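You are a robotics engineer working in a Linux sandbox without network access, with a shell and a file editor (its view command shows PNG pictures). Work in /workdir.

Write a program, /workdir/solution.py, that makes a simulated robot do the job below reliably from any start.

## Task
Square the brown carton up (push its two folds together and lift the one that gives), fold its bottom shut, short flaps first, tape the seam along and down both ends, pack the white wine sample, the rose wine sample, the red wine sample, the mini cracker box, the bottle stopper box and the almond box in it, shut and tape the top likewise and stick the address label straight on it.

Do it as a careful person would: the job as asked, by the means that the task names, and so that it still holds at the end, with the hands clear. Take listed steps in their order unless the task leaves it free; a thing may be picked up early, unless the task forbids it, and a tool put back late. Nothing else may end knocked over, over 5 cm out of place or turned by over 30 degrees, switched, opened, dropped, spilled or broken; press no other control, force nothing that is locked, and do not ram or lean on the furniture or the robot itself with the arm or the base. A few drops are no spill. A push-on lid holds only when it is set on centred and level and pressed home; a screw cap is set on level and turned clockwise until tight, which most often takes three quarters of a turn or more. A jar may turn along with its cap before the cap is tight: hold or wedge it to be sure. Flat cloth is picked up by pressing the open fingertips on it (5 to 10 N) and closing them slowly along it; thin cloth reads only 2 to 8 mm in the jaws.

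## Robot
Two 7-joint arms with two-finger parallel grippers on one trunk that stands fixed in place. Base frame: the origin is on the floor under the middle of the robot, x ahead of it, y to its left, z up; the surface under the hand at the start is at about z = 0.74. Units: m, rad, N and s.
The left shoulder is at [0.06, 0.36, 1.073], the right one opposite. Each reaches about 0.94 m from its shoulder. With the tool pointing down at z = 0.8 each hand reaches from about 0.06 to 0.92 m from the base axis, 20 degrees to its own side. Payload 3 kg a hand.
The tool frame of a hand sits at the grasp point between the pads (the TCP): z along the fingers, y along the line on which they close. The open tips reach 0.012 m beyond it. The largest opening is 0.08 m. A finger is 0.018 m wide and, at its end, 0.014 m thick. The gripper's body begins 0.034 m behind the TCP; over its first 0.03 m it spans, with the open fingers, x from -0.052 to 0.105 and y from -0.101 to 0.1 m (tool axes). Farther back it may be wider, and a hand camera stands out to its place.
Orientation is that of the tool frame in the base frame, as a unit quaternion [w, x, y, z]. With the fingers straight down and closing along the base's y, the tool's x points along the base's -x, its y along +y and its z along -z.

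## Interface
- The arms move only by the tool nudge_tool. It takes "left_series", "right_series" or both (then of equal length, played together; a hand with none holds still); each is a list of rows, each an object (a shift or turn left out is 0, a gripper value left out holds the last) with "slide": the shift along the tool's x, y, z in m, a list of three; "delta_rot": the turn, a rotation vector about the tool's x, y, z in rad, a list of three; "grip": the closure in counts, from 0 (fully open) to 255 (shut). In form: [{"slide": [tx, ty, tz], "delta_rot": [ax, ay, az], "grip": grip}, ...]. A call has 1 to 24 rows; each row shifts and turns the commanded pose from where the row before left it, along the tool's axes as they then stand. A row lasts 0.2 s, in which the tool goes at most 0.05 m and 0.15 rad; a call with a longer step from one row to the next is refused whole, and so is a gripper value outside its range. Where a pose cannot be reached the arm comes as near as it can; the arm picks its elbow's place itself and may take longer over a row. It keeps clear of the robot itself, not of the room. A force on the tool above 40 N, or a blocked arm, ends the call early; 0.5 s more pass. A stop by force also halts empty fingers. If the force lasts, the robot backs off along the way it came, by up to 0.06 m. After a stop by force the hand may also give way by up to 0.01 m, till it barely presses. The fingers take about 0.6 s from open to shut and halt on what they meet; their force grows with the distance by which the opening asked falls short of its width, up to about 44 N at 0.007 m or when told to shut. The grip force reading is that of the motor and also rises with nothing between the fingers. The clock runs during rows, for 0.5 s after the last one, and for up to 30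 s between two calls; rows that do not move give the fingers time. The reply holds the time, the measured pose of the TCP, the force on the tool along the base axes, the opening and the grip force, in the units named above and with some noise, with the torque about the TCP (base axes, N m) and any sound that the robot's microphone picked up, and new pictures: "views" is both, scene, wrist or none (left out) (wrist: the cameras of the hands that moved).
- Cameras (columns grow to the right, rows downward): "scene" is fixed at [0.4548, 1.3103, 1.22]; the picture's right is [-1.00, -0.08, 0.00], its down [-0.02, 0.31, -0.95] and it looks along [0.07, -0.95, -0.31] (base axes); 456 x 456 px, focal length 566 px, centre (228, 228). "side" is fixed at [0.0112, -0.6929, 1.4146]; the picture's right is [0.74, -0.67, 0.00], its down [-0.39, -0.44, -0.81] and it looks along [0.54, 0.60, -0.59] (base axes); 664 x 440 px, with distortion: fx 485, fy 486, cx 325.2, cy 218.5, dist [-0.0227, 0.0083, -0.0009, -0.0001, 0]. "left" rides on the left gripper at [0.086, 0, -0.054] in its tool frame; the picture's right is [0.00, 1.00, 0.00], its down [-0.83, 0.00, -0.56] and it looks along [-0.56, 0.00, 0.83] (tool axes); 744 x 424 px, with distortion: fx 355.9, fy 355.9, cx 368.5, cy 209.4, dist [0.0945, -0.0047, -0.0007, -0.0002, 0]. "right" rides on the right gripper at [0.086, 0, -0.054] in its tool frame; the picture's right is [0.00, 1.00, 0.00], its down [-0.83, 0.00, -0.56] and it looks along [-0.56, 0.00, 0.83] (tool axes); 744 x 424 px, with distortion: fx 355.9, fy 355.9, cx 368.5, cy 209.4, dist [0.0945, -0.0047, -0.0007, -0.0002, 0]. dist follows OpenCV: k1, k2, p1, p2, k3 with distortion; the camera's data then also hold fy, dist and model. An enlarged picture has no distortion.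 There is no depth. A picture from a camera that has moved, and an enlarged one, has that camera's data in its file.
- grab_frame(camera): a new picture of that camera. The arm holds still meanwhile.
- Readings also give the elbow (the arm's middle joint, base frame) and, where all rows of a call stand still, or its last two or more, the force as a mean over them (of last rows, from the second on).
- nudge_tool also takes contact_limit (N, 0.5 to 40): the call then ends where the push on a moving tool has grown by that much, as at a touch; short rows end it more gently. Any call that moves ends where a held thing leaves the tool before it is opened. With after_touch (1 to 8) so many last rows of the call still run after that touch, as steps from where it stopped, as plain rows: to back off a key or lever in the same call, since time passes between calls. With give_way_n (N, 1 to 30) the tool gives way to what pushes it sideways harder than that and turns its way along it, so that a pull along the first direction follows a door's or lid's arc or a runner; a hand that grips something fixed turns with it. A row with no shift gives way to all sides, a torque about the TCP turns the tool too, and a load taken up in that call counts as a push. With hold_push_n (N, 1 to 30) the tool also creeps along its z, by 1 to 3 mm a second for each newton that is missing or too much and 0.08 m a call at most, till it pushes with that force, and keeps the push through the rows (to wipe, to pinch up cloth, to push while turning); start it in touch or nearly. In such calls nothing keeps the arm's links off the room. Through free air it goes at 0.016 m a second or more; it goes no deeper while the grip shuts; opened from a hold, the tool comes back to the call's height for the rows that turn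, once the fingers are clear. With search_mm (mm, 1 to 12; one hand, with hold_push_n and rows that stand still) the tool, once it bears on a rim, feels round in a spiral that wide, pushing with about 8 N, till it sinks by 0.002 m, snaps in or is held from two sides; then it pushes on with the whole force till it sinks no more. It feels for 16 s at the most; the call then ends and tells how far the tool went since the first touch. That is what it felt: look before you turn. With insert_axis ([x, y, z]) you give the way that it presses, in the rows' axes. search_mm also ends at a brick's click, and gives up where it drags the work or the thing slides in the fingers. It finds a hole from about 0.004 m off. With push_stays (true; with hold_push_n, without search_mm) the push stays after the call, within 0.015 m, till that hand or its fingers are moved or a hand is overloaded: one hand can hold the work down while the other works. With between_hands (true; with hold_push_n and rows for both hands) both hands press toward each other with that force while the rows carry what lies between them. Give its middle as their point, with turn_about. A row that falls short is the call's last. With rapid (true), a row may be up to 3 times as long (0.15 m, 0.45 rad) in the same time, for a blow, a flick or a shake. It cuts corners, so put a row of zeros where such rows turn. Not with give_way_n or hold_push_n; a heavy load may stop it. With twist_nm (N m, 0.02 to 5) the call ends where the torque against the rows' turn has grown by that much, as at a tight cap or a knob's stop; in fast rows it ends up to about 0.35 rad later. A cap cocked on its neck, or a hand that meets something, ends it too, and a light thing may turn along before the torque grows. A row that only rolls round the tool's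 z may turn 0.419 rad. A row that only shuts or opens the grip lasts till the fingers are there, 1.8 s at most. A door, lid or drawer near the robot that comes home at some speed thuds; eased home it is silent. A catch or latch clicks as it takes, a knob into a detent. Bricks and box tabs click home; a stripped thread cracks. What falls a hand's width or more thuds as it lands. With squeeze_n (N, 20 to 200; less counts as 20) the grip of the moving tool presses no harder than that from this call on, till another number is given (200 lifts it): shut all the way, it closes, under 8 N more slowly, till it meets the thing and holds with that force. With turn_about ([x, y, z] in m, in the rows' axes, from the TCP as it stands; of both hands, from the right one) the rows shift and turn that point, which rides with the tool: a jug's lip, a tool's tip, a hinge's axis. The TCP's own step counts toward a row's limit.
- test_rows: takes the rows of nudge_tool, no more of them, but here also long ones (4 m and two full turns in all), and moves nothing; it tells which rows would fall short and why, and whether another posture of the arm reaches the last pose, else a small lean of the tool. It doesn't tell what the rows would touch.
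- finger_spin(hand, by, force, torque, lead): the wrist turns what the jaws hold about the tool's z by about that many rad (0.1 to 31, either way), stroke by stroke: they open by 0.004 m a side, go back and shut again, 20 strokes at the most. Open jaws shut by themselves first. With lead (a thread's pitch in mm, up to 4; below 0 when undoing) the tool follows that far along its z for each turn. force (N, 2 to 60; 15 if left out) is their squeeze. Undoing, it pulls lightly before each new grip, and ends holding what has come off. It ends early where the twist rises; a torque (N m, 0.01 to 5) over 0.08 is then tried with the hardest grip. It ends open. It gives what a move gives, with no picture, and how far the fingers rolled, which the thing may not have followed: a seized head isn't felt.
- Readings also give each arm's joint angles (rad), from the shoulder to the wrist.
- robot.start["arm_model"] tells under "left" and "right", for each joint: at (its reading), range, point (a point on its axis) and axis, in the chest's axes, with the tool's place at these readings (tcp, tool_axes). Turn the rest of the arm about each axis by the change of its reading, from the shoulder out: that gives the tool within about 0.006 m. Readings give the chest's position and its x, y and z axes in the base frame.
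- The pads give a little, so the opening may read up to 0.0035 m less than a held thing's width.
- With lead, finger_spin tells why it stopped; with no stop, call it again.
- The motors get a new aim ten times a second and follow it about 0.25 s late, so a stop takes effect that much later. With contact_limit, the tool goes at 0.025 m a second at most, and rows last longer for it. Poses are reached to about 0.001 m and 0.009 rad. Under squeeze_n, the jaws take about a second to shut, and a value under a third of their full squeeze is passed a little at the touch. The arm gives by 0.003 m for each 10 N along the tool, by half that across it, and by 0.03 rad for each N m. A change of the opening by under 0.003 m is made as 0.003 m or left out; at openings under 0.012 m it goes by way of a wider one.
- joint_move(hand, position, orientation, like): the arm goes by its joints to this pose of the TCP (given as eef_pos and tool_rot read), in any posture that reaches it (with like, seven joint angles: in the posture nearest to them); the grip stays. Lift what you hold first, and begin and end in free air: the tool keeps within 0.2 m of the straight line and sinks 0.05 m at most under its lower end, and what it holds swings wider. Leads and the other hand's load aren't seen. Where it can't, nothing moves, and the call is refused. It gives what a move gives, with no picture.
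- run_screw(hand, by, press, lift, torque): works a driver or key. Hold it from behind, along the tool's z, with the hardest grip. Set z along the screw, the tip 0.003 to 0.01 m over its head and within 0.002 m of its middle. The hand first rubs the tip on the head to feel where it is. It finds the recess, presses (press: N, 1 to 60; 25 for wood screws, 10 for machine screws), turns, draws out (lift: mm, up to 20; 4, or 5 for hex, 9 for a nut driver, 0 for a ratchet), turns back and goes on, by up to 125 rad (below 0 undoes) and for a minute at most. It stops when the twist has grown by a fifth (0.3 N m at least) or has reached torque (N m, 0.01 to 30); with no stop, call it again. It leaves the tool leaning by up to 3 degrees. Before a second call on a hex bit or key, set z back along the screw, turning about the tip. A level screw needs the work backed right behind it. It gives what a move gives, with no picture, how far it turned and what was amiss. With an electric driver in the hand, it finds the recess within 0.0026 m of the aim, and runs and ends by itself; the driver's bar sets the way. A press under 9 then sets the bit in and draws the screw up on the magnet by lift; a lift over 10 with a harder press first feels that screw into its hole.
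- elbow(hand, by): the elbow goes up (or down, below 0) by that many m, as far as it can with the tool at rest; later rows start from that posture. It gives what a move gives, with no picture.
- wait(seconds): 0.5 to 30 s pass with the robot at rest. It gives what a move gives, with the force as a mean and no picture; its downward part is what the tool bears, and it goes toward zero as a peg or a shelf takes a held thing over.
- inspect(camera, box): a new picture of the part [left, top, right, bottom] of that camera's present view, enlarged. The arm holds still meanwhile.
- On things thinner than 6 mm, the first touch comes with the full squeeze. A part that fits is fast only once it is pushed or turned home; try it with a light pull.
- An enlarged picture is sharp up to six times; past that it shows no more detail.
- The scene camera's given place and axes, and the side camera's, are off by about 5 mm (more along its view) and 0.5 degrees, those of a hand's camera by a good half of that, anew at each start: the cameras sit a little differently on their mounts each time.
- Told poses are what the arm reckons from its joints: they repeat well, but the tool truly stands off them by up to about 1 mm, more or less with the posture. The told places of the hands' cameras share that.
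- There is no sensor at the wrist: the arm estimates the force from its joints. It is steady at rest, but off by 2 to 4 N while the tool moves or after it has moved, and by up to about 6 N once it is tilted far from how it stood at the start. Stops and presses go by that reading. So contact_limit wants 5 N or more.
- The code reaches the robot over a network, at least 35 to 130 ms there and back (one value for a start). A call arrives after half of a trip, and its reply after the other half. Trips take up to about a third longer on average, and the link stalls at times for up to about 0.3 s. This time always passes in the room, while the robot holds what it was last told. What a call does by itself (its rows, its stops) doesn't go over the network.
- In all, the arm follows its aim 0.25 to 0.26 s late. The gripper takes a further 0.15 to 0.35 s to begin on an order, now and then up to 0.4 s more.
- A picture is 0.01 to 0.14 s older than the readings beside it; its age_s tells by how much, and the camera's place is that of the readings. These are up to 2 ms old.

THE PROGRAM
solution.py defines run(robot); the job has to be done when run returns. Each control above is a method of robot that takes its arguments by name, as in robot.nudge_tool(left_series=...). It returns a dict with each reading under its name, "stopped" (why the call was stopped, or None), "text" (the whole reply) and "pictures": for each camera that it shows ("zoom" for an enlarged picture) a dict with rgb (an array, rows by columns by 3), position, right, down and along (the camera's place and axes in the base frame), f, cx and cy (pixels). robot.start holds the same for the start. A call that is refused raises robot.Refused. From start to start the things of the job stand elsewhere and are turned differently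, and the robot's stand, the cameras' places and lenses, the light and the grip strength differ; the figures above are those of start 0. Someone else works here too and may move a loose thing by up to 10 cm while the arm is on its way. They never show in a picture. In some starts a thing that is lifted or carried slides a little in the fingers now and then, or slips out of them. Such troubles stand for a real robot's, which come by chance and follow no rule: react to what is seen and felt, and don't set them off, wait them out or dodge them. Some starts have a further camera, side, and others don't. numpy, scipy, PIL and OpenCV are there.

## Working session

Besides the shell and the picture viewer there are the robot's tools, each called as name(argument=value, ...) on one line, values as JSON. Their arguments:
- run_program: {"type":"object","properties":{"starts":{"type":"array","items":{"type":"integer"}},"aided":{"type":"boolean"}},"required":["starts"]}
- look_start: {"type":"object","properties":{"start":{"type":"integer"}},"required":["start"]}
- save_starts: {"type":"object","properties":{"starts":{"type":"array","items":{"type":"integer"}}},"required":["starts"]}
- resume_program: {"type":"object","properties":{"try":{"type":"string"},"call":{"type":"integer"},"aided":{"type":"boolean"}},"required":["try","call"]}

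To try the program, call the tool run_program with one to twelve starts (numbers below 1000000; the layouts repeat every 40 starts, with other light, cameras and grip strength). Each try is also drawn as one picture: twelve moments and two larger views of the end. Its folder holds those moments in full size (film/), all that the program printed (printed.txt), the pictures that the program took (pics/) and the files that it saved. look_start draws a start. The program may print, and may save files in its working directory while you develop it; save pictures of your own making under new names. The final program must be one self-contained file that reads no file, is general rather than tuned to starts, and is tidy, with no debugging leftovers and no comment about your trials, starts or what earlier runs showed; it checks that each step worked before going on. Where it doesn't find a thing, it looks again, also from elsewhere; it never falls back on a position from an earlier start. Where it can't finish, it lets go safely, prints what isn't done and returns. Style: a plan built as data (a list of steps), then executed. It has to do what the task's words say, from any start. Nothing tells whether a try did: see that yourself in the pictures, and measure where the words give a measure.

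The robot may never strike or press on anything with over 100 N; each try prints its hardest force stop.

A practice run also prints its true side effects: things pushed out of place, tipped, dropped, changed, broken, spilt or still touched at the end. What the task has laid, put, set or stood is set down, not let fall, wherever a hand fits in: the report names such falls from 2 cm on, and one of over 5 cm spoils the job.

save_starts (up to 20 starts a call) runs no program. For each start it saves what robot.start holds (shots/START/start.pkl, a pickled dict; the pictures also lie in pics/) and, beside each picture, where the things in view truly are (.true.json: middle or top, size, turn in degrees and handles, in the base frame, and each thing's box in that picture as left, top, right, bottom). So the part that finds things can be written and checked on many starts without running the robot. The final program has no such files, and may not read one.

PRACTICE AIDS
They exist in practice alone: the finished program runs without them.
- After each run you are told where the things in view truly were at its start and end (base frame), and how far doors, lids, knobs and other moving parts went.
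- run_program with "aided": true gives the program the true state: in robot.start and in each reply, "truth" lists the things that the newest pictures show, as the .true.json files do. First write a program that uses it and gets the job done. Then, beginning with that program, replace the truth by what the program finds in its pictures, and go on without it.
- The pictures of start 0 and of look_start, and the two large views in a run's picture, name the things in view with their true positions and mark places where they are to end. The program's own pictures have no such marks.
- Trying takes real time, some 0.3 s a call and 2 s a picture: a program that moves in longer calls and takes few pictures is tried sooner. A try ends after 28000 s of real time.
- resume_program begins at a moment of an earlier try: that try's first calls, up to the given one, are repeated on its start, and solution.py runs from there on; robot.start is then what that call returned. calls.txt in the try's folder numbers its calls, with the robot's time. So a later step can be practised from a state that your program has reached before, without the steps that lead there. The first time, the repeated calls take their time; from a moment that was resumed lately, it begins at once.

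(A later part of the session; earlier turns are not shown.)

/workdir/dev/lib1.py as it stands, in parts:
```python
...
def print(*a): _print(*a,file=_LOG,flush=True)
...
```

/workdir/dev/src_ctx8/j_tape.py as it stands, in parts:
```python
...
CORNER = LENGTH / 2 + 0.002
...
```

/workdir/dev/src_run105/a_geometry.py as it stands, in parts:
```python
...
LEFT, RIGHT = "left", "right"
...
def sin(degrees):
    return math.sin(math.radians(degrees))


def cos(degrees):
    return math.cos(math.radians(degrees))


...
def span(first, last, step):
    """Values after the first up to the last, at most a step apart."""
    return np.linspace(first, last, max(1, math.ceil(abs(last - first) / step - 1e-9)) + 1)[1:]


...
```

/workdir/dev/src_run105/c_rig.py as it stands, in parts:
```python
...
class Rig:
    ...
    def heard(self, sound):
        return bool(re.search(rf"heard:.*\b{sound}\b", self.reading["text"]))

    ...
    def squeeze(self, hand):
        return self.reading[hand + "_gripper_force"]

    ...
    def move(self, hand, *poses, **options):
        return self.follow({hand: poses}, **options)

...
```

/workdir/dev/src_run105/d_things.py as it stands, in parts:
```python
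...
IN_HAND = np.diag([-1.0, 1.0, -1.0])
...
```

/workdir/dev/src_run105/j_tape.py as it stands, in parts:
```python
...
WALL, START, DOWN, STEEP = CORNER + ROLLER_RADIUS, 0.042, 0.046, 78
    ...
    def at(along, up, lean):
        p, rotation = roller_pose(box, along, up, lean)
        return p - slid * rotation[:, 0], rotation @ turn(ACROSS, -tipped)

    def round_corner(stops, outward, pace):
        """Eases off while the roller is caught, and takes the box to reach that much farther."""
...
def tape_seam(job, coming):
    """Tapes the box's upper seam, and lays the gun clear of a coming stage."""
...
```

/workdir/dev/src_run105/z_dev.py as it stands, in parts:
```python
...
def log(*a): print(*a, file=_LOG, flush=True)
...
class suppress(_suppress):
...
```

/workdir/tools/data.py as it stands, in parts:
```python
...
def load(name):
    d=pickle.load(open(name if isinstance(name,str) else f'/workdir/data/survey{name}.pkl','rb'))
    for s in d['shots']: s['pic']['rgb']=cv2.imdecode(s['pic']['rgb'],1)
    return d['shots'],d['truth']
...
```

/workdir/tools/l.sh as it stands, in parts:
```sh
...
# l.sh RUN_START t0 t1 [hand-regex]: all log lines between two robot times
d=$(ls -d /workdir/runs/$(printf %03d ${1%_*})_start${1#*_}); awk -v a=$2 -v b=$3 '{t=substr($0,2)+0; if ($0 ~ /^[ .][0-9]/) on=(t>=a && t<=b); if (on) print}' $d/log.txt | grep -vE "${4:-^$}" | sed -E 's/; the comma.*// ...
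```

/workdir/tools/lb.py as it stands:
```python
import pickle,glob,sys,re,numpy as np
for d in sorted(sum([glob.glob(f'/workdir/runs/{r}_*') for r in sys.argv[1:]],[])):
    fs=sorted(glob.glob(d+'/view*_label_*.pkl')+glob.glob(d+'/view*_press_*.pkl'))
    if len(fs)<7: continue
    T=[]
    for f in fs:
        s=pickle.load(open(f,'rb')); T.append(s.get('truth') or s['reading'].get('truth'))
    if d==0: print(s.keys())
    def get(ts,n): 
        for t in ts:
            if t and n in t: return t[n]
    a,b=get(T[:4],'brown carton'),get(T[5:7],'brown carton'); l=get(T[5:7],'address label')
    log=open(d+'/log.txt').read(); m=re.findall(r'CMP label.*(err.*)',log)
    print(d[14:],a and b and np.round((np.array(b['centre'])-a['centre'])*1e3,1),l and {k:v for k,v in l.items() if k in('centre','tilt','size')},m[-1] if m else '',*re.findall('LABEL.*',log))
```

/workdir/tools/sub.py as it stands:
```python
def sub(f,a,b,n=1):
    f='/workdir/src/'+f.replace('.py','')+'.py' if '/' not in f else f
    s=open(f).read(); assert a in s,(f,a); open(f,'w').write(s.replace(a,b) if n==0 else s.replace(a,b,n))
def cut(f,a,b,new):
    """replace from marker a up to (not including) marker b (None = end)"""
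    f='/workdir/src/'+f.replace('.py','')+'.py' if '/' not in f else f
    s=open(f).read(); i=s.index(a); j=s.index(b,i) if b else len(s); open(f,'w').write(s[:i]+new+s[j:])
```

```bash
cd /workdir; python3 tools/lb.py 107 | sed -E "s/\{.*tilt': /t/" | cut -c1-200; sh tools/sum.sh 107 2>&1 | sed -E 's/IN whi[^N]*//; s/NOTE //g' | cut -c1-260; awk '/^== label/{p=1} p' runs/107_start120/log.txt | sed -E 's/; the comma.*//; s/ +/ /g; s/\[ /[/g' | sed -n '17,29p' | cut -c1-100
```

```text
107_start101 [-3.  0.  0.] t0} err [1 2] -0.2  LABEL [  7. -44.   2.] yaw 0.5 tilt 0
107_start120 [-2. -1.  0.] t0} err [0 0] -0.5  LABEL [  8. -44.   2.] yaw 1.0 tilt 0
107_start123 [-4. -1.  0.] t0} err [0 1] -0.4  LABEL [  7. -43.   2.] yaw 0.9 tilt 0
107_start124 [-2. -1.  0.] t0} err [0 0] -0.3  LABEL [  9. -44.   2.] yaw -0.1 tilt 0
107_start127 [-4. -1.  0.] t0} err [0 0] 0.1  LABEL [  7. -43.   2.] yaw 1.4 tilt 0
107_start129 [-2.  0.  0.] t0} err [0 0] -0.1  LABEL [  8. -43.   2.] yaw 0.9 tilt 0
107_start131 [0. 0. 0.] t0} err [0 0] -0.4  LABEL [  7. -45.   2.] yaw 0.2 tilt 0
107_start134 [-2.  0.  0.] t0} err [2 0] 0.2  LABEL [  6. -42.   2.] yaw -0.1 tilt 0
107_start137 [-2. -1.  0.] t0} err [-1  0] -0.2  LABEL [  8. -42.   2.] yaw -0.7 tilt 0
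107_start145 [-2.  0.  0.] t0} err [1 3] -0.1  LABEL [  6. -47.   2.] yaw -0.1 tilt 0
=== 101 flaps 0.1 0.2 L3 felt 0.3 L2 wall 5 w0.4 snap Tok/ok##... Tok/ok##... flaps 0.1 0.1 L4 felt -0.0 L4 wall 5 w0.4 snap Tok/ok##### Tok/ok##### LABEL [ 7. -44. 2.] yaw 0.5 tilt 0 DONE
=== 120 flaps 0.1 0.1 L12 L11 L8 felt -2.9 L3 wall 4 w1.0 snap Tok/ok##... Tok/ok##... flaps 0.1 0.2 L12 L10 L9 L8 felt -2.7 L3 snap wall 8 w1.0 snap Tok/ok##### Tok/ok##### LABEL [ 8. -44. 2.] yaw 1.0 tilt 0 DONE
=== 123 flaps 0.2 0.2 L5 felt -1.1 L5 wall 6 w0.0 snap Tok/ok##... Tok/ok#.... flaps 0.1 0.2 L4 felt -0.4 L4 wall 5 w0.0 snap Tok/ok##### Tok/ok##### LABEL [ 7. -43. 2.] yaw 0.9 tilt 0 DONE
=== 124 flaps 0.3 0.3 snap L16 L15 L15 L14 L13 felt -6.7 L4 wall 5 w1.0 snap Tok/.......#####... Tok/ok##... 
  !458 the tape has a gap @tape_seam Tok/........####... Tok/ok##... snap L16 L14 L16 L12 L12 felt -5.8 L3 wall 6 w1.0 snap Tok/.......#####... Tok/ok##... 
  !614 the tape has a gap @tape_seam Tok/........####... Tok/ok#.... snap L16 L15 L14 L13 L12 felt -6.1 L2 wall 7 w1.0 snap Tok/.......#####... Tok/ok##... 
  !766 the tape has a gap @tape_seam Tok/.......#####... Tok/ok#.... L16 L14 L13 L12 L2 felt -4.1 L1 wall 5 w1.0 snap Tok/ok##... Tok/ok##... flaps 0.1 0.2 L16 L15 L15 L13 L12 felt -5.7 L4 wall 9 w1.0 snap h-6.8 Tok/ok##### Tok/ok##### LABEL [ 9. -44. 2.] yaw 
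=== 127 flaps 0.2 0.2 L16 L14 L14 L12 L9 felt -5.5 L4 wall 6 w0.5 snap Tok/ok##... Tok/ok##... 
  !546 (left hand): the held thing left the tool @pack,put_in,carry 
  !651 (left hand): the held thing left the tool @pack,put_in,carry flaps 0.3 0.1 L3 felt 0.4 L4 wall 6 w0.5 snap Tok/ok##### Tok/ok##### LABEL [ 7. -43. 2.] yaw 1.4 tilt 0 DONE
=== 129 flaps 0.2 0.2 
  !381 (right hand): the held thing left the tool @tape_seam,fetch_gun,carry L5 felt -0.6 L5 wall 7 w0.4 snap Tok/ok#.... Tok/ok##... 
  !852 (left hand): the held thing left the tool @pack,put_in,carry flaps 0.1 0.2 L5 felt -0.3 L6 wall 7 w0.5 snap Tok/ok##### Tok/ok##### LABEL [ 8. -43. 2.] yaw 0.9 tilt 0 DONE
=== 131 flaps 0.2 0.2 L4 felt -1.2 L4 wall 5 w0.6 snap Tok/ok#.... Tok/ok##... flaps 0.1 0.2 L5 felt -1.1 L5 wall 7 w0.6 snap Tok/ok##### Tok/ok##### LABEL [ 7. -45. 2.] yaw 0.2 tilt 0 DONE
=== 134 flaps 0.2 0.2 L2 felt 0.8 L4 wall 5 w0.0 snap Tok/ok..... Tok/ok##... flaps 0.1 0.1 L1 felt 1.5 L4 wall 5 w0.0 snap Tok/ok##### Tok/ok##### LABEL [ 6. -42. 2.] yaw -0.1 tilt 0 DONE
=== 137 flaps 0.1 0.2 L3 felt -0.2 L4 wall 5 w0.1 snap Tok/ok##... Tok/ok##... flaps 0.1 0.3 L4 felt -0.7 L4 wall 5 w0.1 snap Tok/ok##### Tok/ok##### LABEL [ 8. -42. 2.] yaw -0.7 tilt 0 DONE
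=== 145 flaps 0.2 0.2 L5 felt -1.3 L3 wall 4 w0.3 snap Tok/ok##... Tok/ok##... flaps 0.4 0.2 L4 felt -1.2 L3 wall 5 w0.2 snap Tok/ok##### Tok/ok##### LABEL [ 6. -47. 2.] yaw -0.1 tilt 0 DONE
.969.2 l [0.554 0.452 1.12 ] e [0 0 0] 0.00 F [1 -1 -2] w0.009 
.974.6 r [0.57 -0.076 1.007] e [0 0 -2] 0.01 F [0 -4 -1] w0.000 
.978.5 r [0.601 0.113 0.953] e [2 -1 0] 0.00 F [0 -2 0] w0.000 
.983.9 r [0.538 0.114 0.89 ] e [-1 0 -1] 0.01 F [0 -3 1] w0.000 
.985.6 r [0.528 0.113 0.871] e [0 -1 1] 0.00 F [0 -4 0] w0.000 
.988.3 l [0.593 0.148 0.876] e [0 0 0] 0.00 F [-1 -1 -1] w0.009 
.990.3 l [0.593 0.148 0.859] e [0 0 3] 0.01 F [-1 -2 5] w0.009 
.991.4 r [0.529 0.113 0.871] e [0 1 0] 0.00 F [-2 -2 0] w0.020 
.993.6 r [0.529 0.083 0.871] e [1 0 0] 0.00 F [-1 -3 0] w0.020 
.995.1 r [0.528 0.042 1.07 ] e [-1 -1 0] 0.00 F [-1 -3 0] w0.020 
.997.9 l [0.552 0.452 1.121] e [-2 0 1] 0.01 F [0 -4 1] w0.009 
 1000.9 r [0.555 -0.087 1.12 ] jm [0.68 -0.04 -0.24 2.02 0.26 1.06 -1.25] 
. find label 0.80 1.00 109 [0.5619 0.1371 1.0646]
```

```bash
cd /workdir && sed -n 1,40p src/j_tape.py; sed -n '/^def fetch_gun/,$p' src/j_tape.py
```

```text
# ---------------------------------------------------------------- taping
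# The right hand holds the gun upright from the side and draws it from the far end toward the robot.

WALL, START, DOWN, STEEP = CORNER + ROLLER_RADIUS, 0.042, 0.046, 78
NOSE = IN_HAND @ (ROLLER - GRIP)
LEAVING = (-WALL - 0.025, -DOWN, 38), (-WALL - 0.035, -0.035, 35, 0.15)
GUN_BALLS = np.array([(*IN_HAND @ (vec(x, y, 0.029) - GRIP), radius) for x, y, radius in
                      ((0.036, 0.009, 0.058), (0.125, -0.036, 0.036), (-0.14, -0.018, 0.02))])
HANGING_BALLS = np.array([(0, 0, 0.17, 0.07), (0, 0, 0.26, 0.05)])


def roller_pose(box, along, up, lean, aside=0.0):
    """The hand's pose with the roller's middle at a place of the box, the handle leaning toward the robot."""
    rotation = aimed(box.across, UP * cos(lean) - box.along * sin(lean))
    return box.at(along, -aside, up) - rotation @ NOSE, rotation


def ready_pose(box):
    """The gun upright beside the box, its roller low over the table."""
    return roller_pose(box, 0, TABLE + 0.08 - box.middle[2], 20, 0.16)


def passing_pose(box, along, aside):
    """The gun upright at a place beside the box, its roller level with the walls."""
    return roller_pose(box, along, min(-0.035, TABLE + 0.1 - box.middle[2]), 0, aside)


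def coming_way(box):
    """The gun's way, low over the table, from beside the box to behind its far end."""
    return [ready_pose(box), *(passing_pose(box, WALL + 0.025, aside) for aside in (0.15, 0.015))]


def taping_stage(box):
    stops = (WALL, -START, -5), (WALL, 0.002, -5), (0.03, 0.01, 8), (-CORNER, 0.01, 48), (-WALL, -DOWN, STEEP), *LEAVING
    way = coming_way(box) + [roller_pose(box, *stop) for stop in stops]
    return Stage([(RIGHT, 0.022, way + way[:1])], [carried(GUN_BALLS, *way[1:])])


def fetch_gun(job):
    """Brings the gun upright beside the box, while the left hand holds the flaps shut."""
    rig, ready = job.rig, ready_pose(job.box)
    if not take(job, GUN, [GUN_HOLD], ready):
        raise Trouble("the tape gun does not lie ready")
    press_flaps_shut(rig, job.box)
    carry(job, *GUN_HOLD.onward(job.eyes.places[GUN], ready))
    rig.call("elbow", hand=RIGHT, by=1.29 - rig.reading["right_elbow"][2])  # under a lower elbow the wrist flips


def use_gun(job):
    """Takes the gun round the box's far end and along the seam, unless it has slid in the hand, and back beside the box."""
    rig, way = job.rig, [job.rig.aim[RIGHT], *coming_way(job.box)[1:]]
    if gun_shift(job)[0] < -0.03:
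        return
    rig.move(RIGHT, *way[1:], pace=0.028)
    slid, tipped = gun_shift(job)
    if tipped > 3:
        straighten_gun(rig, job.box)
        slid, tipped = gun_shift(job)
    if abs(slid) < 0.004 and abs(tipped) < 15:
        roll_tape(job, slid, tipped)
    else:
        rig.move(RIGHT, *(moved(pose, 0.02 * UP) for pose in way[::-1]), pace=0.028)
    gun_shift(job)


def is_taped(job):
    job.eyes.box(HANDS, CREASED, SHUT)
    return job.rolled and job.eyes.tape()


def tape_seam(job, coming):
    """Tapes the box's upper seam, and lays the gun clear of a coming stage."""
    if is_taped(job):
        return
    put_gun_away(job, lambda job: taping_stage(job.box))
    centre_box(job)
    fetch_gun(job)
    use_gun(job)
    put_at(job, gun_parking(job, busy_room(coming(job))) or job.eyes.places[GUN])
    job.rig.shift(LEFT, 0.02 * UP + 0.01 * job.box.across, 0.12 * UP + 0.15 * job.box.across)
    job.rig.move(LEFT, watch_pose(LEFT, job.box))
    if not is_taped(job):
        raise Trouble("the tape has a gap" if job.rolled else "the tape gun has slid in the hand")
    tape_pictures(job.box)  # dev
```

```bash
cd /workdir && sed -n '/^def press_flaps_shut/,/^def fetch_gun/p' src/j_tape.py; sh tools/l.sh 107_124 385 430 | cut -c1-120
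```

```text
def press_flaps_shut(rig, box):
    shut = box.at(-0.02, 0, TIP - 0.004), aimed(-UP, -box.along)
    rig.grip({LEFT: OPEN})
    rig.swing(LEFT, moved(shut, 0.13 * UP + 0.12 * box.across), moved(shut, 0.1 * UP), shut)
    rig.move(LEFT, moved(shut, 0.1 * UP), moved(shut, 0.05 * UP))
    rig.move(LEFT, shut, pace=0.005, pressing=True)


def steady_box(rig, box):
    """Takes the left hand off the seam, and has it hold the box by its left flap."""
    rotation = leaning(box.across, 40, box.across)
    steady = box.at(-0.02, 0.055, 0.003) - TIP * rotation[:, 2], rotation
    rig.shift(LEFT, 0.04 * UP, pace=0.01)
    rig.shift(LEFT, 0.03 * UP + 0.05 * box.across - 0.03 * box.along)
    rig.move(LEFT, moved(steady, 0.04 * UP + 0.02 * box.across - 0.03 * box.along), moved(steady, 0.015 * UP))
    rig.move(LEFT, steady, pace=0.002, pressing=True)


def gun_shift(job):
    """How far the gun has slid and tipped in the hand, beyond what may be an error of the picture."""
    seat = job.eyes.gun_seat()
    slid, tipped = seat - np.clip(seat, (-0.002, -1), (0.002, 1))
    job.held = GUN, replace(GUN_HOLD, offset=min(slid, 0))
    return slid, tipped


def straighten_gun(rig, box):
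    """From behind the box, lays the gun's plate against the box's side, which turns it back between the pads."""
    (_, corner, behind), beside = coming_way(box), passing_pose(box, 0.075, 0.16)
    rig.move(RIGHT, corner, beside, pace=0.028)
    rig.move(RIGHT, passing_pose(box, 0.075, WIDTH / 2 + ROLLER[2] + 0.003), pace=0.004)
    rig.move(RIGHT, beside, corner, behind, pace=0.028)


def roller_lag(rig, width):
    """How far the roller is held off from its aim: the arm gives, and the handle prises the fingers wider apart."""
    now, sent = (p + rotation @ NOSE for p, rotation in (rig.pose(RIGHT), rig.aim[RIGHT]))
    return math.dist(now, sent) + 8 * max(0, rig.width(RIGHT) - width - 0.0003)


def roll_tape(job, slid, tipped):
    """Rolls the tape up the far end, along the seam and down the near end, and cuts it there."""
    rig, box, width = job.rig, replace(job.box), job.rig.width(RIGHT)
    give = np.interp(rig.squeeze(RIGHT), [24, 36], [0.003, 0])  # a weak grip yields, so the hand presses farther

    def at(along, up, lean):
        p, rotation = roller_pose(box, along, up, lean)
        return p - slid * rotation[:, 0], rotation @ turn(ACROSS, -tipped)

    def round_corner(stops, outward, pace):
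        """Eases off while the roller is caught, and takes the box to reach that much farther."""
        rig.move(RIGHT, *(at(*stop) for stop in stops), pace=pace, pressing=True)
        for _ in range(5):
            log('    lag %.1f' % (1000 * roller_lag(rig, width)))  # dev
            if roller_lag(rig, width) < 0.009:
                return
            box.middle = box.middle + outward
            rig.move(RIGHT, at(*stops[-1]), pressing=True)

    for presses in [0.007 + give], [0.012, 0.02], [0.014, 0.025]:
        rig.move(RIGHT, *(at(WALL - press, -START, -5) for press in (-0.018, -0.01, -0.004, 0, 0.004, *presses)),
                 pace=0.028, pressing=True)
        if rig.heard("rip"):  # the tape's end has stuck
            break
    round_corner([(WALL - 0.005 - 2 * give, 0.004 - START, -5), (WALL - 0.005 - 3 * give, -0.01, -5),
                  *((CORNER + 0.007 * cos(a) - 3 * give, 0.002 + 0.01 * sin(a), min(7, a / 5)) for a in range(0, 91, 15)),
                  (0.108, 0.011, 4)], 0.0015 * UP, 0.004)
    rig.move(RIGHT, at(0.095, 0.0105, 0), pace=0.004, pressing=True)
    box.middle = job.box.middle
    slid += at(0.095, 0.0135, 0)[0][2] - rig.pose(RIGHT)[0][2]  # the roller rests on the flaps, so the hand's height tells
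    log('    NOTE felt %.1f' % (1000 * slid))  # dev
    steady_box(rig, box)
    rig.move(RIGHT, *(at(s, 0.01, np.interp(s, [-CORNER, 0.03, 0.095], [48, 8, 0])) for s in span(0.095, -CORNER, 0.01)),
             pace=0.02, pressing=True)
    round_corner([*((-CORNER - 0.012 * sin(a), 0.002 + 0.009 * cos(a), 48 + a / 3) for a in span(0, 90, 15)),
                  (-WALL + 0.003, -0.005, STEEP)], -0.003 * box.along, 0.008)
    press = 0.005 + give
    rig.move(RIGHT, at(-WALL + press - 0.001, -0.004, STEEP), at(-WALL + press, 2 * give - DOWN, STEEP), pace=0.004, pressing=True)
    log('    NOTE wall %.0f w%.1f' % (1000 * roller_lag(rig, width), give / 0.003))  # dev
    job.rolled = True
    for first, last in ((STEEP, 37), (37, 31)):
        rig.move(RIGHT, *(at(-WALL + np.interp(a, [43, STEEP], [0.003 + 3 * give, press]), give - DOWN, a)
                          for a in span(first, last, 2)), pace=0.008, pressing=True)
        if rig.heard("snap"):
            break
    rig.move(RIGHT, at(-WALL - 0.008, -DOWN, 37), *(roller_pose(box, *stop) for stop in LEAVING),
             *low_way(job, [roller_pose(box, *LEAVING[1]), ready_pose(job.box)])[::2], pace=0.028)


def fetch_gun(job):
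 386.3 l [0.534 0.164 0.941] e [1 0 6] 0.01 F [-1 4 13] w0.079 heard: snap, rip
 386.3 r [0.681 0.148 1.12 ] e [1 0 3] 0.02 F [1 -2 1] w0.023 heard: snap, rip
 lag 15.7
 387.1 l [0.534 0.164 0.941] e [1 0 6] 0.01 F [-1 4 13] w0.079 
.387.1 r [0.682 0.148 1.12 ] e [2 -1 2] 0.02 F [1 -2 -1] w0.023 
 lag 15.2
 387.8 l [0.534 0.164 0.941] e [1 0 6] 0.01 F [-2 4 14] w0.079 
.387.8 r [0.681 0.148 1.122] e [1 0 2] 0.02 F [0 -1 -1] w0.023 
 lag 14.8
 388.6 l [0.534 0.164 0.941] e [1 0 6] 0.01 F [-1 4 13] w0.079 
.388.6 r [0.681 0.148 1.124] e [0 -1 2] 0.01 F [0 -1 -2] w0.023 
 lag 13.8
 389.4 l [0.534 0.164 0.941] e [1 0 6] 0.01 F [-1 4 13] w0.079 
.389.4 r [0.681 0.148 1.124] e [0 0 1] 0.01 F [-2 0 -3] w0.023 
 lag 12.8
 390.1 l [0.534 0.164 0.941] e [1 0 6] 0.01 F [-1 4 13] w0.079 
.390.1 r [0.68 0.148 1.126] e [0 0 1] 0.01 F [-2 -2 -3] w0.022 
 390.9 l [0.534 0.164 0.941] e [1 0 6] 0.01 F [0 3 12] w0.079 
.390.9 r [0.68 0.148 1.124] e [0 0 2] 0.01 F [-3 -2 0] w0.022 
 NOTE felt -6.7
 392.3 l [0.532 0.165 0.975] e [-1 0 0] 0.01 F [1 2 0] w0.080 heard: rip
.393.2 l [0.503 0.215 1.005] e [1 0 0] 0.00 F [0 1 -1] w0.080 
.396.4 l [0.533 0.227 0.955] e [0 0 1] 0.00 F [0 2 2] w0.080 
 398.5 l [0.533 0.227 0.944] e [0 0 5] 0.00 F [-3 2 15] w0.080 
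 403.5 l [0.533 0.227 0.944] e [0 0 4] 0.00 F [-2 2 15] w0.080 heard: rip, rip, rip, rip
 403.5 r [0.315 0.15 1.086] e [0 -3 2] 0.01 F [-2 -2 -3] w0.022 heard: rip, rip, rip, rip
 407.9 l [0.534 0.227 0.944] e [1 0 4] 0.01 F [-2 2 16] w0.080 heard: rip
 407.9 r [0.246 0.15 0.995] e [-2 -4 3] 0.02 F [-5 -2 -3] w0.022 heard: rip
 lag 3.9
 410.8 l [0.535 0.227 0.944] e [2 0 4] 0.01 F [2 2 14] w0.080 heard: rip, rip
 410.8 r [0.25 0.15 0.96] e [-3 -4 3] 0.02 F [-8 -1 -3] w0.022 heard: rip, rip
 NOTE wall 5 w1.0
 415.6 l [0.535 0.227 0.944] e [2 0 4] 0.01 F [2 2 14] w0.080 heard: snap
 415.6 r [0.344 0.15 1.053] e [-2 -2 3] 0.01 F [-7 -1 -4] w0.023 heard: snap
 420.6 l [0.535 0.227 0.944] e [2 0 4] 0.01 F [2 1 14] w0.080 
 420.6 r [0.52 -0.011 1.001] e [0 -1 4] 0.01 F [-3 -2 -3] w0.023 
 handle 8.0 [-8.7 -0.8 1. -1.5 2.5] 0.90 [-7. -3. -0.]
 426.5 l [0.535 0.227 0.944] e [2 0 4] 0.01 F [1 1 14] w0.080 
.426.5 r [0.644 -0.304 0.855] e [0 1 -1] 0.01 F [1 0 -4] w0.022 
 428.8 l [0.535 0.227 0.944] e [2 0 4] 0.01 F [2 2 14] w0.080 
.428.8 r [0.657 -0.337 0.829] e [0 0 1] 0.02 F [2 -1 -1] w0.022 
```

```bash
cd /workdir && cat > tools/wk.py <<'E'
import re,glob,sys,pickle
for d in sorted(sum([glob.glob(f'/workdir/runs/{r}_*') for r in sys.argv[1:]],[])):
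    L=open(d+'/log.txt').read().split('\n')
    sq=max(pickle.load(open(f,'rb'))['reading']['right_gripper_force'] for f in sorted(glob.glob(d+'/view*_tape_r.pkl'))[:8]) if glob.glob(d+'/view*_tape_r.pkl') else 0
    if sq>31: continue
    for i,l in enumerate(L):
        if 'NOTE felt' in l:
            k=i
            while 'handle' not in L[k]: k-=1
            R=[x for x in L[k:i] if re.match(r'.[\d.]+ r ',x)]; lags=[x.split()[1] for x in L[k:i] if ' lag ' in x]; n=len(R)-len(lags)-(len(lags)==5)*(float(lags[-1])>=9)
            s=' | '.join(re.sub(r'\s+',' ',re.sub(r'.*? e (\[.*?\]) [\d.]+ F','\\1',x)).replace('[ ','[').replace('heard:','').replace('w0.0','w') for x in R[:n])
            print(d[14:].replace('_start',' '),'sq%.0f'%sq,re.sub(r'\s+',' ',L[k].split(']')[-2].split('[')[-1]),s,'L',lags[0],l.split()[-1])
E
python3 tools/wk.py 105 106 107 | cut -c1-170
```

```text
105 104 sq28  1. -1. -1. [2 -1 2] [7 4 -3] w22  rip | [1 0 1] [4 4 0] w22  rip, rip, rip | [-1 1 3] [2 4 6] w22  L 4.1 -0.7
105 104 sq28  1. -1. -1. [2 -1 2] [6 4 0] w22  rip | [1 1 2] [1 2 0] w22  rip, rip, rip | [0 1 3] [2 2 5] w22  L 3.4 0.1
105 106 sq24  0. -1. -0. [2 -1 2] [3 2 -5] w23  rip | [0 0 1] [1 0 -3] w23  rip, rip, rip | [-1 0 3] [0 1 3] w22  L 4.0 -0.5
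105 106 sq24  1. -0. 1. [2 0 1] [3 1 -3] w22  rip | [1 0 1] [1 1 -3] w23  rip, rip, rip | [0 0 4] [-1 1 5] w22  L 4.1 -0.7
105 3 sq21  1. -1. -1. [1 -1 1] [4 1 -3] w23  rip | [-1 0 2] [2 0 -1] w23  rip, rip, rip | [-1 0 3] [-1 -1 2] w22  L 3.1 0.1
105 3 sq21  2. -1. 1. [1 -1 1] [4 1 -3] w23  rip | [0 0 1] [2 1 -3] w22  rip, rip | [0 0 2] [0 2 -2] w22  L 2.6 1.2
105 88 sq21 -0. -1. 0. [1 -1 1] [2 2 -5] w22  | [1 -1 1] [2 1 -6] w24  rip | [-1 0 2] [0 0 -2] w23  | [0 -1 3] [3 0 0] w23  rip L 12.5 -4.4
105 88 sq21  0. -1. -0. [2 -1 1] [4 2 -6] w22  | [2 -2 0] [2 1 -5] w24  rip | [1 -1 1] [0 1 -3] w23  rip | [1 -1 2] [3 2 -2] w23  rip L 13.2 -4.1
105 98 sq26  2. -1. 0. [2 -1 1] [4 -1 -5] w22  rip | [1 0 2] [1 -1 -2] w22  rip, rip, rip | [0 0 3] [-1 -1 0] w22  L 3.2 0.1
105 98 sq26 -0. -1. 0. [2 -1 1] [4 0 -5] w22  rip | [0 0 1] [3 0 -3] w22  rip, rip, rip | [-1 1 4] [-1 0 2] w22  L 4.7 -0.8
106 140 sq25  2. -1. 1. [2 -1 1] [9 0 -3] w22  rip | [0 0 1] [5 -3 -2] w22  rip, rip, rip | [-2 1 5] [4 -3 4] w22  L 5.4 -0.7
106 140 sq25  2. -1. 0. [2 -1 1] [8 -2 -2] w22  rip | [0 0 2] [6 -4 -2] w22  rip, rip, rip | [-1 1 4] [1 -3 3] w22  L 4.8 0.2
106 141 sq30  0. -1. 0. [2 -1 2] [7 0 -9] w22  rip | [0 0 1] [4 2 -8] w22  rip, rip, rip | [-2 1 4] [2 2 2] w22  L 4.7 -1.2
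106 141 sq30 -0. -1. 0. [2 -2 1] [8 0 -8] w22  rip | [0 -1 1] [3 0 -6] w22  rip, rip, rip | [-1 0 4] [2 3 -1] w22  L 4.0 -0.6
106 147 sq30 -0. -0. -1. [2 -2 1] [8 4 -5] w22  rip | [0 0 2] [4 5 -2] w22  rip, rip, rip | [-1 0 3] [2 6 3] w22  L 3.8 -0.3
106 147 sq30  0. -1. -1. [2 -1 1] [8 5 -4] w22  rip | [1 -1 1] [3 8 -3] w22  rip, rip, rip | [0 0 3] [2 5 4] w22  L 3.7 -0.0
107 120 sq22 -1. -0. -0. [1 -1 1] [3 -5 -4] w22  rip | [0 0 1] [2 -2 0] w23  rip, rip | [0 0 4] [5 -1 1] w23  L 11.6 -2.9
107 120 sq22 -1. -0. -0. [2 0 1] [4 -3 -4] w22  | [1 -1 1] [3 -4 -4] w24  rip | [1 0 2] [2 -2 -2] w23  rip | [2 0 2] [4 -4 0] w23  L 12.2 -2.7
107 124 sq20 -2. -1. 0. [1 0 1] [2 -2 -4] w23  | [1 0 1] [2 -1 -2] w24  rip | [0 0 3] [1 -1 -2] w23  | [1 0 3] [1 -2 1] w23  snap, rip L 15.7 -6.7
107 124 sq20 -1. -1. 1. [1 0 1] [2 0 -3] w23  | [1 0 1] [2 -1 -3] w24  rip | [0 0 2] [-1 -2 -2] w23  snap, rip | [1 0 3] [1 -1 1] w23  L 15.7 -5.8
107 124 sq20 -1. -1. 1. [2 0 1] [3 -1 -4] w23  | [2 -1 1] [2 -1 -2] w24  rip | [1 1 2] [0 -1 -3] w23  | [2 0 3] [1 -2 0] w23  snap, rip L 16.3 -6.1
107 124 sq20 -2. -1. 1. [1 0 1] [4 -1 -4] w23  rip | [0 1 1] [0 -1 -1] w23  rip | [1 0 1] [2 -1 1] w23  rip L 15.9 -4.1
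107 124 sq20 -1. -0. 0. [1 -1 1] [3 0 -3] w23  | [1 -1 1] [2 -1 -3] w24  rip | [0 0 2] [0 -1 -2] w23  rip, rip | [1 -1 2] [1 -1 0] w23  L 15.6 -5.7
107 127 sq30 -4. -1. 0. [3 -2 1] [3 3 -4] w22  rip | [1 -1 2] [2 2 1] w22  rip, rip, rip | [3 -3 2] [6 1 2] w23  L 16.2 -5.5
107 127 sq30  1. -1. 0. [2 -1 1] [6 2 -4] w22  rip | [0 0 1] [1 1 -1] w22  rip, rip, rip | [-1 0 2] [-1 2 1] w22  L 3.3 0.4
107 129 sq0  1. -1. 2. [1 -1 2] [9 0 -3] w22  rip | [0 0 2] [4 0 0] w22  rip, rip, rip | [-2 0 3] [4 0 4] w22  L 5.3 -0.6
107 129 sq0  0. -0. 1. [2 -1 1] [10 1 -2] w22  rip | [1 1 0] [6 -1 -2] w22  rip, rip, rip | [-1 1 3] [4 -1 6] w22  L 4.9 -0.3
107 131 sq29 -0. -1. -0. [2 -2 2] [3 -2 -4] w22  rip | [1 -1 1] [0 -2 -3] w22  rip, rip, rip | [0 0 4] [-2 -1 1] w22  L 4.5 -1.2
107 131 sq29 -1. -1. 0. [1 -1 1] [2 0 -5] w22  rip | [0 1 1] [0 -1 -3] w22  rip, rip, rip | [-1 1 4] [-2 -3 3] w22  L 5.0 -1.1
```

```bash
cd /workdir && cp -r src dev/src_run107 && python3 - <<'E'
exec(open('tools/sub.py').read())
cut('j_tape','    for presses in [0.007 + give]','''                  (0.108, 0.011, 4)]''','''    for more in np.interp(rig.squeeze(RIGHT), [21, 24], [MORE, 0]), 0.01, 0.015:
        presses = -0.018, -0.01, -0.004, 0, 0.004, *span(0.004, 0.007 + give + more, 0.008)
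        rig.move(RIGHT, *(at(WALL - press, -START, -5) for press in presses), pace=0.028, pressing=True)
        if rig.heard("rip"):  # the tape's end has stuck
            break
    round_corner([(WALL - 0.005 - 2 * give - more, 0.004 - START, -5), (WALL - 0.005 - 3 * give - more, -0.01, -5),
                  *((CORNER + (0.007 - more) * cos(a) - 3 * give, 0.002 + 0.01 * sin(a), min(7, a / 5))
                    for a in range(0, 91, 15)),
''')
sub('j_tape','NOSE = IN_HAND','MORE = 0.008\nNOSE = IN_HAND')
E
grep -n "for more" -A12 src/j_tape.py; cat > dev/x_more.py <<'E'
def exp(job):
    global MORE
    for MORE in (0.008, 0.008, 0.012, 0.005):
        log('MORE', MORE); job.rolled = False
        with suppress(Trouble):
            tape_seam(job, box_work)
E
python3 tools/build.py 107_124 tape -x dev/x_more.py
```

```text
175:    for more in np.interp(rig.squeeze(RIGHT), [21, 24], [MORE, 0]), 0.01, 0.015:
176-        presses = -0.018, -0.01, -0.004, 0, 0.004, *span(0.004, 0.007 + give + more, 0.008)
177-        rig.move(RIGHT, *(at(WALL - press, -START, -5) for press in presses), pace=0.028, pressing=True)
178-        if rig.heard("rip"):  # the tape's end has stuck
179-            break
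180-    round_corner([(WALL - 0.005 - 2 * give - more, 0.004 - START, -5), (WALL - 0.005 - 3 * give - more, -0.01, -5),
181-                  *((CORNER + (0.007 - more) * cos(a) - 3 * give, 0.002 + 0.01 * sin(a), min(7, a / 5))
182-                    for a in range(0, 91, 15)),
183-                  (0.108, 0.011, 4)], 0.0015 * UP, 0.004)
184-    rig.move(RIGHT, at(0.095, 0.0105, 0), pace=0.004, pressing=True)
185-    box.middle = job.box.middle
186-    slid += at(0.095, 0.0135, 0)[0][2] - rig.pose(RIGHT)[0][2]  # the roller rests on the flaps, so the hand's height tells
187-    log('    NOTE felt %.1f' % (1000 * slid))  # dev
try 107_start124 call 171 (dt 0.00)
```

resume_program(try="107_start124", call=171, aided=true)

```text
start 124: the program ran to its end; ended at 850 s after 269 calls; force stops 0; side effects: none; picture: runs/108_start124/film.png
truly, at the start (base frame, m): brown carton middle [0.595, 0.039, 0.742], turned -55.0 degrees; white wine sample middle [0.492, 0.26, 0.758], turned -90.0 degrees; brown carton inside top [0.558, 0.013, 0.828], turned -55.0 degrees; rose wine sample middle [0.634, 0.429, 0.758], turned 115.0 degrees; red wine sample middle [0.823, 0.133, 0.758], turned 133.0 degrees; mini cracker box middle [0.46, 0.409, 0.757], turned -49.0 degrees; bottle stopper box middle [0.803, 0.298, 0.756], turned -101.0 degrees; almond box middle [0.631, 0.266, 0.755], turned 24.0 degrees; address label middle [0.767, -0.508, 0.815], turned -99.0 degrees; brown carton back bottom flap middle [0.616, -0.154, 0.752], turned to 0.0 degrees (shut 90.0, open 0.0); brown carton back wall middle [0.693, -0.1, 0.752], turned to 178.0 degrees (shut 90.0, open 0.0); brown carton right bottom flap middle [0.639, -0.181, 0.745], turned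 to -0.0 degrees (shut 90.0, open 0.0); brown carton back top flap middle [0.769, -0.046, 0.752], turned to 0.0 degrees (shut 90.0, open 0.0); brown carton front bottom flap middle [0.518, -0.015, 0.742], turned to 0.0 degrees (shut 90.0, open 0.0); red tape gun middle [0.695, -0.323, 0.769], turned -5.0 degrees; brown carton left bottom flap middle [0.501, 0.016, 0.749], turned to 0.0 degrees (shut 90.0, open 0.0)
truly, at the end (base frame, m): brown carton middle [0.5, 0.25, 0.876], turned 179.0 degrees; white wine sample middle [0.54, 0.475, 0.758], turned -90.0 degrees; brown carton inside top [0.498, 0.163, 0.921], turned 179.0 degrees; rose wine sample middle [0.634, 0.429, 0.758], turned 115.0 degrees; red wine sample middle [0.816, 0.174, 0.758], turned 135.0 degrees; mini cracker box middle [0.46, 0.409, 0.757], turned -49.0 degrees; bottle stopper box middle [0.803, 0.298, 0.756], turned -101.0 degrees; almond box middle [0.69, 0.325, 0.755], turned 45.0 degrees; address label middle [0.767, -0.508, 0.815], turned -99.0 degrees; brown carton back bottom flap middle [0.496, 0.12, 0.927], turned to 90.0 degrees (shut 90.0, open 0.0); brown carton front bottom flap middle [0.499, 0.207, 0.927], turned to 90.2 degrees (shut 90.0, open 0.0); brown carton back wall middle [0.495, 0.077, 0.876], turned to 90.4 degrees (shut 90.0, open 0.0); brown carton left bottom flap middle [0.576, 0.162, 0.923], turned to 89.9 degrees (shut 90.0, open 0.0); brown carton right bottom flap middle [0.419, 0.165, 0.923], turned to 89.9 degrees (shut 90.0, open 0.0); brown carton left wall middle [0.619, 0.161, 0.876], turned to 89.6 degrees (shut 90.0, open 0.0); brown carton right wall middle [0.376, 0.166, 0.876], turned to 89.6 degrees (shut 90.0, open 0.0)
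truly, parts that move: brown carton back bottom flap turns from 90 (shut) to 0 (open) degrees: 0 at the start, -2.7 to 90.1 on the way, 90 at the end; brown carton back wall turns from 90 (shut) to 0 (open) degrees: 178 at the start, 45 to 178 on the way, 90.4 at the end; brown carton right bottom flap turns from 90 (shut) to 0 (open) degrees: -0 at the start, -0.1 to 120.1 on the way, 89.9 at the end; brown carton back top flap turns from 90 (shut) to 0 (open) degrees: 0 at the start, 0 to 1.6 on the way, 0.9 at the end; brown carton front bottom flap turns from 90 (shut) to 0 (open) degrees: 0 at the start, -1.5 to 90.3 on the way, 90.2 at the end; brown carton left bottom flap turns from 90 (shut) to 0 (open) degrees: 0 at the start, 0 to 121.1 on the way, 89.9 at the end; brown carton left top flap turns from 90 (shut) to 0 (open) degrees: 0 at the start, 0 to 0.3 on the way, 0.3 at the end; brown carton left wall turns from 90 (shut) to 0 (open) degrees: 2 at the start, 2 to 135 on the way, 89.6 at the end
```

```bash
cd /workdir; ls -d runs/108*; python3 tools/wk.py 108 | cut -c1-170; sh tools/sum.sh 108 | sed 's/NOTE //g' | cut -c1-700
```

```text
runs/108_start124
108 124 sq0 -2. -1. 1. [1 -1 1] [3 -1 -3] w23  rip | [-1 0 1] [-1 -2 -2] w24  rip | [1 -1 2] [1 -2 0] w23  rip L 15.2 -5.8
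108 124 sq0 -1. -1. 0. [2 -1 0] [2 -2 -4] w23  rip | [0 1 1] [-1 -1 -3] w23  rip | [1 0 2] [2 -2 0] w23  rip L 15.9 -4.5
108 124 sq0 -0. -0. 0. [1 0 1] [3 -2 -4] w24  rip | [-1 1 1] [-1 -2 -2] w24  rip, rip | [1 1 2] [1 -2 1] w23  rip L 16.0 -5.1
108 124 sq0  2. -1. 8. [1 -1 1] [2 -1 -3] w23  | [0 0 0] [3 -2 -4] w24  | [0 -1 1] [3 -2 -3] w25  | [-1 -1 2] [0 -2 -2] w25  rip, rip | [0 -2 3] [2 -3 -1] w24  rip L 21.6
=== 124 L15 L14 L13 L12 L12 felt -5.8 L4 wall 6 w1.0 snap Tok/ok##... Tok/ok##... L16 L15 L14 L12 L2 felt -4.5 L3 wall 8 w1.0 snap Tok/ok##... Tok/ok##... L16 L15 L14 L12 L11 felt -5.1 L2 wall 5 w1.0 snap Tok/ok##... Tok/ok##... L22 L21 L20 L19 L19 felt -5.5 L17 L18 L18 L18 L17 wall 49 w1.0 snap Tok/ok##... Tok/ok##...
```

```bash
cd /workdir && awk '/MORE 0.005/{p=1} p' runs/108_start124/log.txt | grep -v '^.[0-9.]* l ' | sed -E 's/; the comma.*//; s/ +/ /g; s/\[ /[/g' | cut -c1-110 | head -48; grep -n "def true_seat" -A6 src/z_dev.py | cut -c1-200; sed -n 270,284p src/f_eyes.py; cat runs/10[0-7]_*/log.txt | grep " handle " | sed -E 's/.*\[ *([-0-9.]+) +([-0-9.]+) +([-0-9.]+) *\]$/\3/' | sort -n | uniq -c | tr '\n' ' '
```

```text
MORE 0.005
 carton [0.5605 0.1641 -0.0683 -0.3003 90. 88.0904 90. 89.2432] 400 0.91 [0. 0.]
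 CMP box [0.56 0.164] -0 err [0 0] -0.1 l90 r90 f90 b90 w90 z0.927
 tape gun right -1 0 0 0 0.014
.706.6 r [0.56 -0.106 1.12 ] e [0 1 0] 0.00 F [0 -1 -1] w0.050 
 709.4 r [0.661 -0.338 1.06 ] jm [0.08 0.17 -0.04 1.88 0.01 1.1 0.11] 
.710.6 r [0.662 -0.339 0.939] e [1 -1 1] 0.00 F [1 -1 0] w0.050 
.711.9 r [0.662 -0.339 0.832] e [0 0 -1] 0.01 F [2 0 1] w0.050 
. find tape gun 0.57 1.00 227 [0.6988 -0.3235 355.0847]
. unmoved 1.00 106 0.000
 CMP tape gun [0.699 -0.324] 355 err [0 0] 0.1 
.714.4 r [0.661 -0.339 0.812] e [-1 0 -1] 0.01 F [0 -1 0] w0.050 
.716.5 r [0.662 -0.338 0.784] e [1 1 1] 0.00 F [1 2 0] w0.050 
.717.9 r [0.662 -0.338 0.784] e [0 1 1] 0.00 F [1 2 0] w0.022 
.732.7 r [0.584 -0.14 0.961] e [1 1 2] 0.00 F [-2 0 -3] w0.022 
.735.6 r [0.531 -0.01 0.997] e [1 -1 0] 0.00 F [-2 -3 -4] w0.022 
.737.4 r [0.531 -0.01 0.997] e [0 0 0] 0.00 F [-2 -1 -4] w0.022 
 handle 1.2 [8. -0.7 1.1 11.3 1.3] 0.70 [3. -0. 8.]
.740.7 r [0.753 0.135 1.017] e [1 0 0] 0.01 F [-1 -2 -2] w0.022 
 handle 5.5 [9.2 -1.5 1.1 3.7 3. ] 0.54 [2. -1. 8.]
.742.9 r [0.728 0.149 1.056] e [1 -1 1] 0.02 F [2 -1 -3] w0.023 
.745.1 r [0.723 0.15 1.055] e [0 0 0] 0.02 F [3 -2 -4] w0.024 
.747.5 r [0.718 0.149 1.056] e [0 -1 1] 0.02 F [3 -2 -3] w0.025 
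 752.8 r [0.68 0.149 1.116] e [-1 -1 2] 0.00 F [0 -2 -2] w0.025 heard: rip, rip
 754.2 r [0.689 0.148 1.116] e [0 -2 3] 0.02 F [2 -3 -1] w0.024 heard: rip
 lag 21.6
.755.0 r [0.689 0.149 1.118] e [0 -1 3] 0.02 F [1 -2 -1] w0.024 
 lag 20.7
.755.7 r [0.688 0.149 1.119] e [-1 -1 3] 0.01 F [-1 -2 -1] w0.024 
 lag 20.2
.756.5 r [0.688 0.149 1.12 ] e [0 -1 2] 0.01 F [-1 -2 -2] w0.024 
 lag 19.3
.757.2 r [0.688 0.15 1.121] e [-1 0 2] 0.01 F [-1 -2 -2] w0.024 
 lag 18.9
.758.0 r [0.688 0.15 1.122] e [-1 0 1] 0.01 F [-1 -2 -3] w0.024 
 758.8 r [0.688 0.149 1.123] e [0 -1 5] 0.02 F [3 0 2] w0.025 
 NOTE felt -5.5
 771.8 r [0.322 0.149 1.087] e [-2 -1 3] 0.01 F [-1 0 2] w0.023 heard: rip, rip, rip
 776.1 r [0.255 0.149 0.995] e [-2 -2 3] 0.01 F [-3 -2 2] w0.024 heard: rip, rip
 lag 17.3
 776.9 r [0.252 0.148 0.995] e [-2 -2 3] 0.00 F [-2 -2 2] w0.024 
 lag 17.7
 777.7 r [0.25 0.148 0.995] e [-1 -2 3] 0.00 F [-1 -1 1] w0.024 
 lag 17.5
 778.4 r [0.246 0.148 0.995] e [-2 -2 3] 0.00 F [-1 -2 2] w0.024 
 lag 17.6
.779.2 r [0.243 0.149 0.994] e [-2 -2 3] 0.01 F [0 -1 1] w0.024 
 lag 17.2
61:def true_seat(p, R):
62-    t = TRUTH.get('red tape gun')
63-    return np.round((R.T @ (vec(*t['centre']) - p) - IN_HAND @ (vec(0, 0, .029) - GRIP)) * 1000) if t else ''
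64-def tape_pictures(box):
65-    if ZOOMS:
66-        zoom('scene', box.at(0, 0, -0.02), 0.17)
67-def label_report(box):
            return -butt, 0
        guess = Guess(RED, partial(held, block_faces(*HANDLE)), np.zeros(5), vec(0.02, 0.003, 0.001, 10, 2))
        fit([view], [guess], (0.005, 0.002, 0.001))
        slid = -beginning(AMBER, PLATE_EDGE, np.arange(-0.008, 0.018, 0.00025), guess.values[3])
        log('    handle %.1f' % (slid * 1000), np.round(guess.values * [1000, 1000, 1000, 1, 1], 1), '%.2f' % guess.match, true_seat(p, rotation))  # dev
        return slid, guess.values[3]

    def tape(self):
        """Whether tape lies all along the seam and down both ends."""
        box, far = self.places["carton"], far_hand(self.places["carton"])
        across = (-0.055, -0.047, 0.047, 0.055, -0.01, -0.007, 0.007, 0.01)

        def contrast(view, along, up):
            """How much the hue on both sides of the seam differs from that of the card farther out."""
            hues = view.colours(box.outer(grid(along, across, up)).reshape(len(across), -1, 3))[0][..., 1:]
      1 -150.       1 -148.       1 -147.       1 -144.       3 -3.      16 -2.      94 -1.      81 -0.      60 0.      49 1.       6 2.       3 3.       1 4.       1 5.       2 6.       8 7.      17 8.       5 9. 
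```

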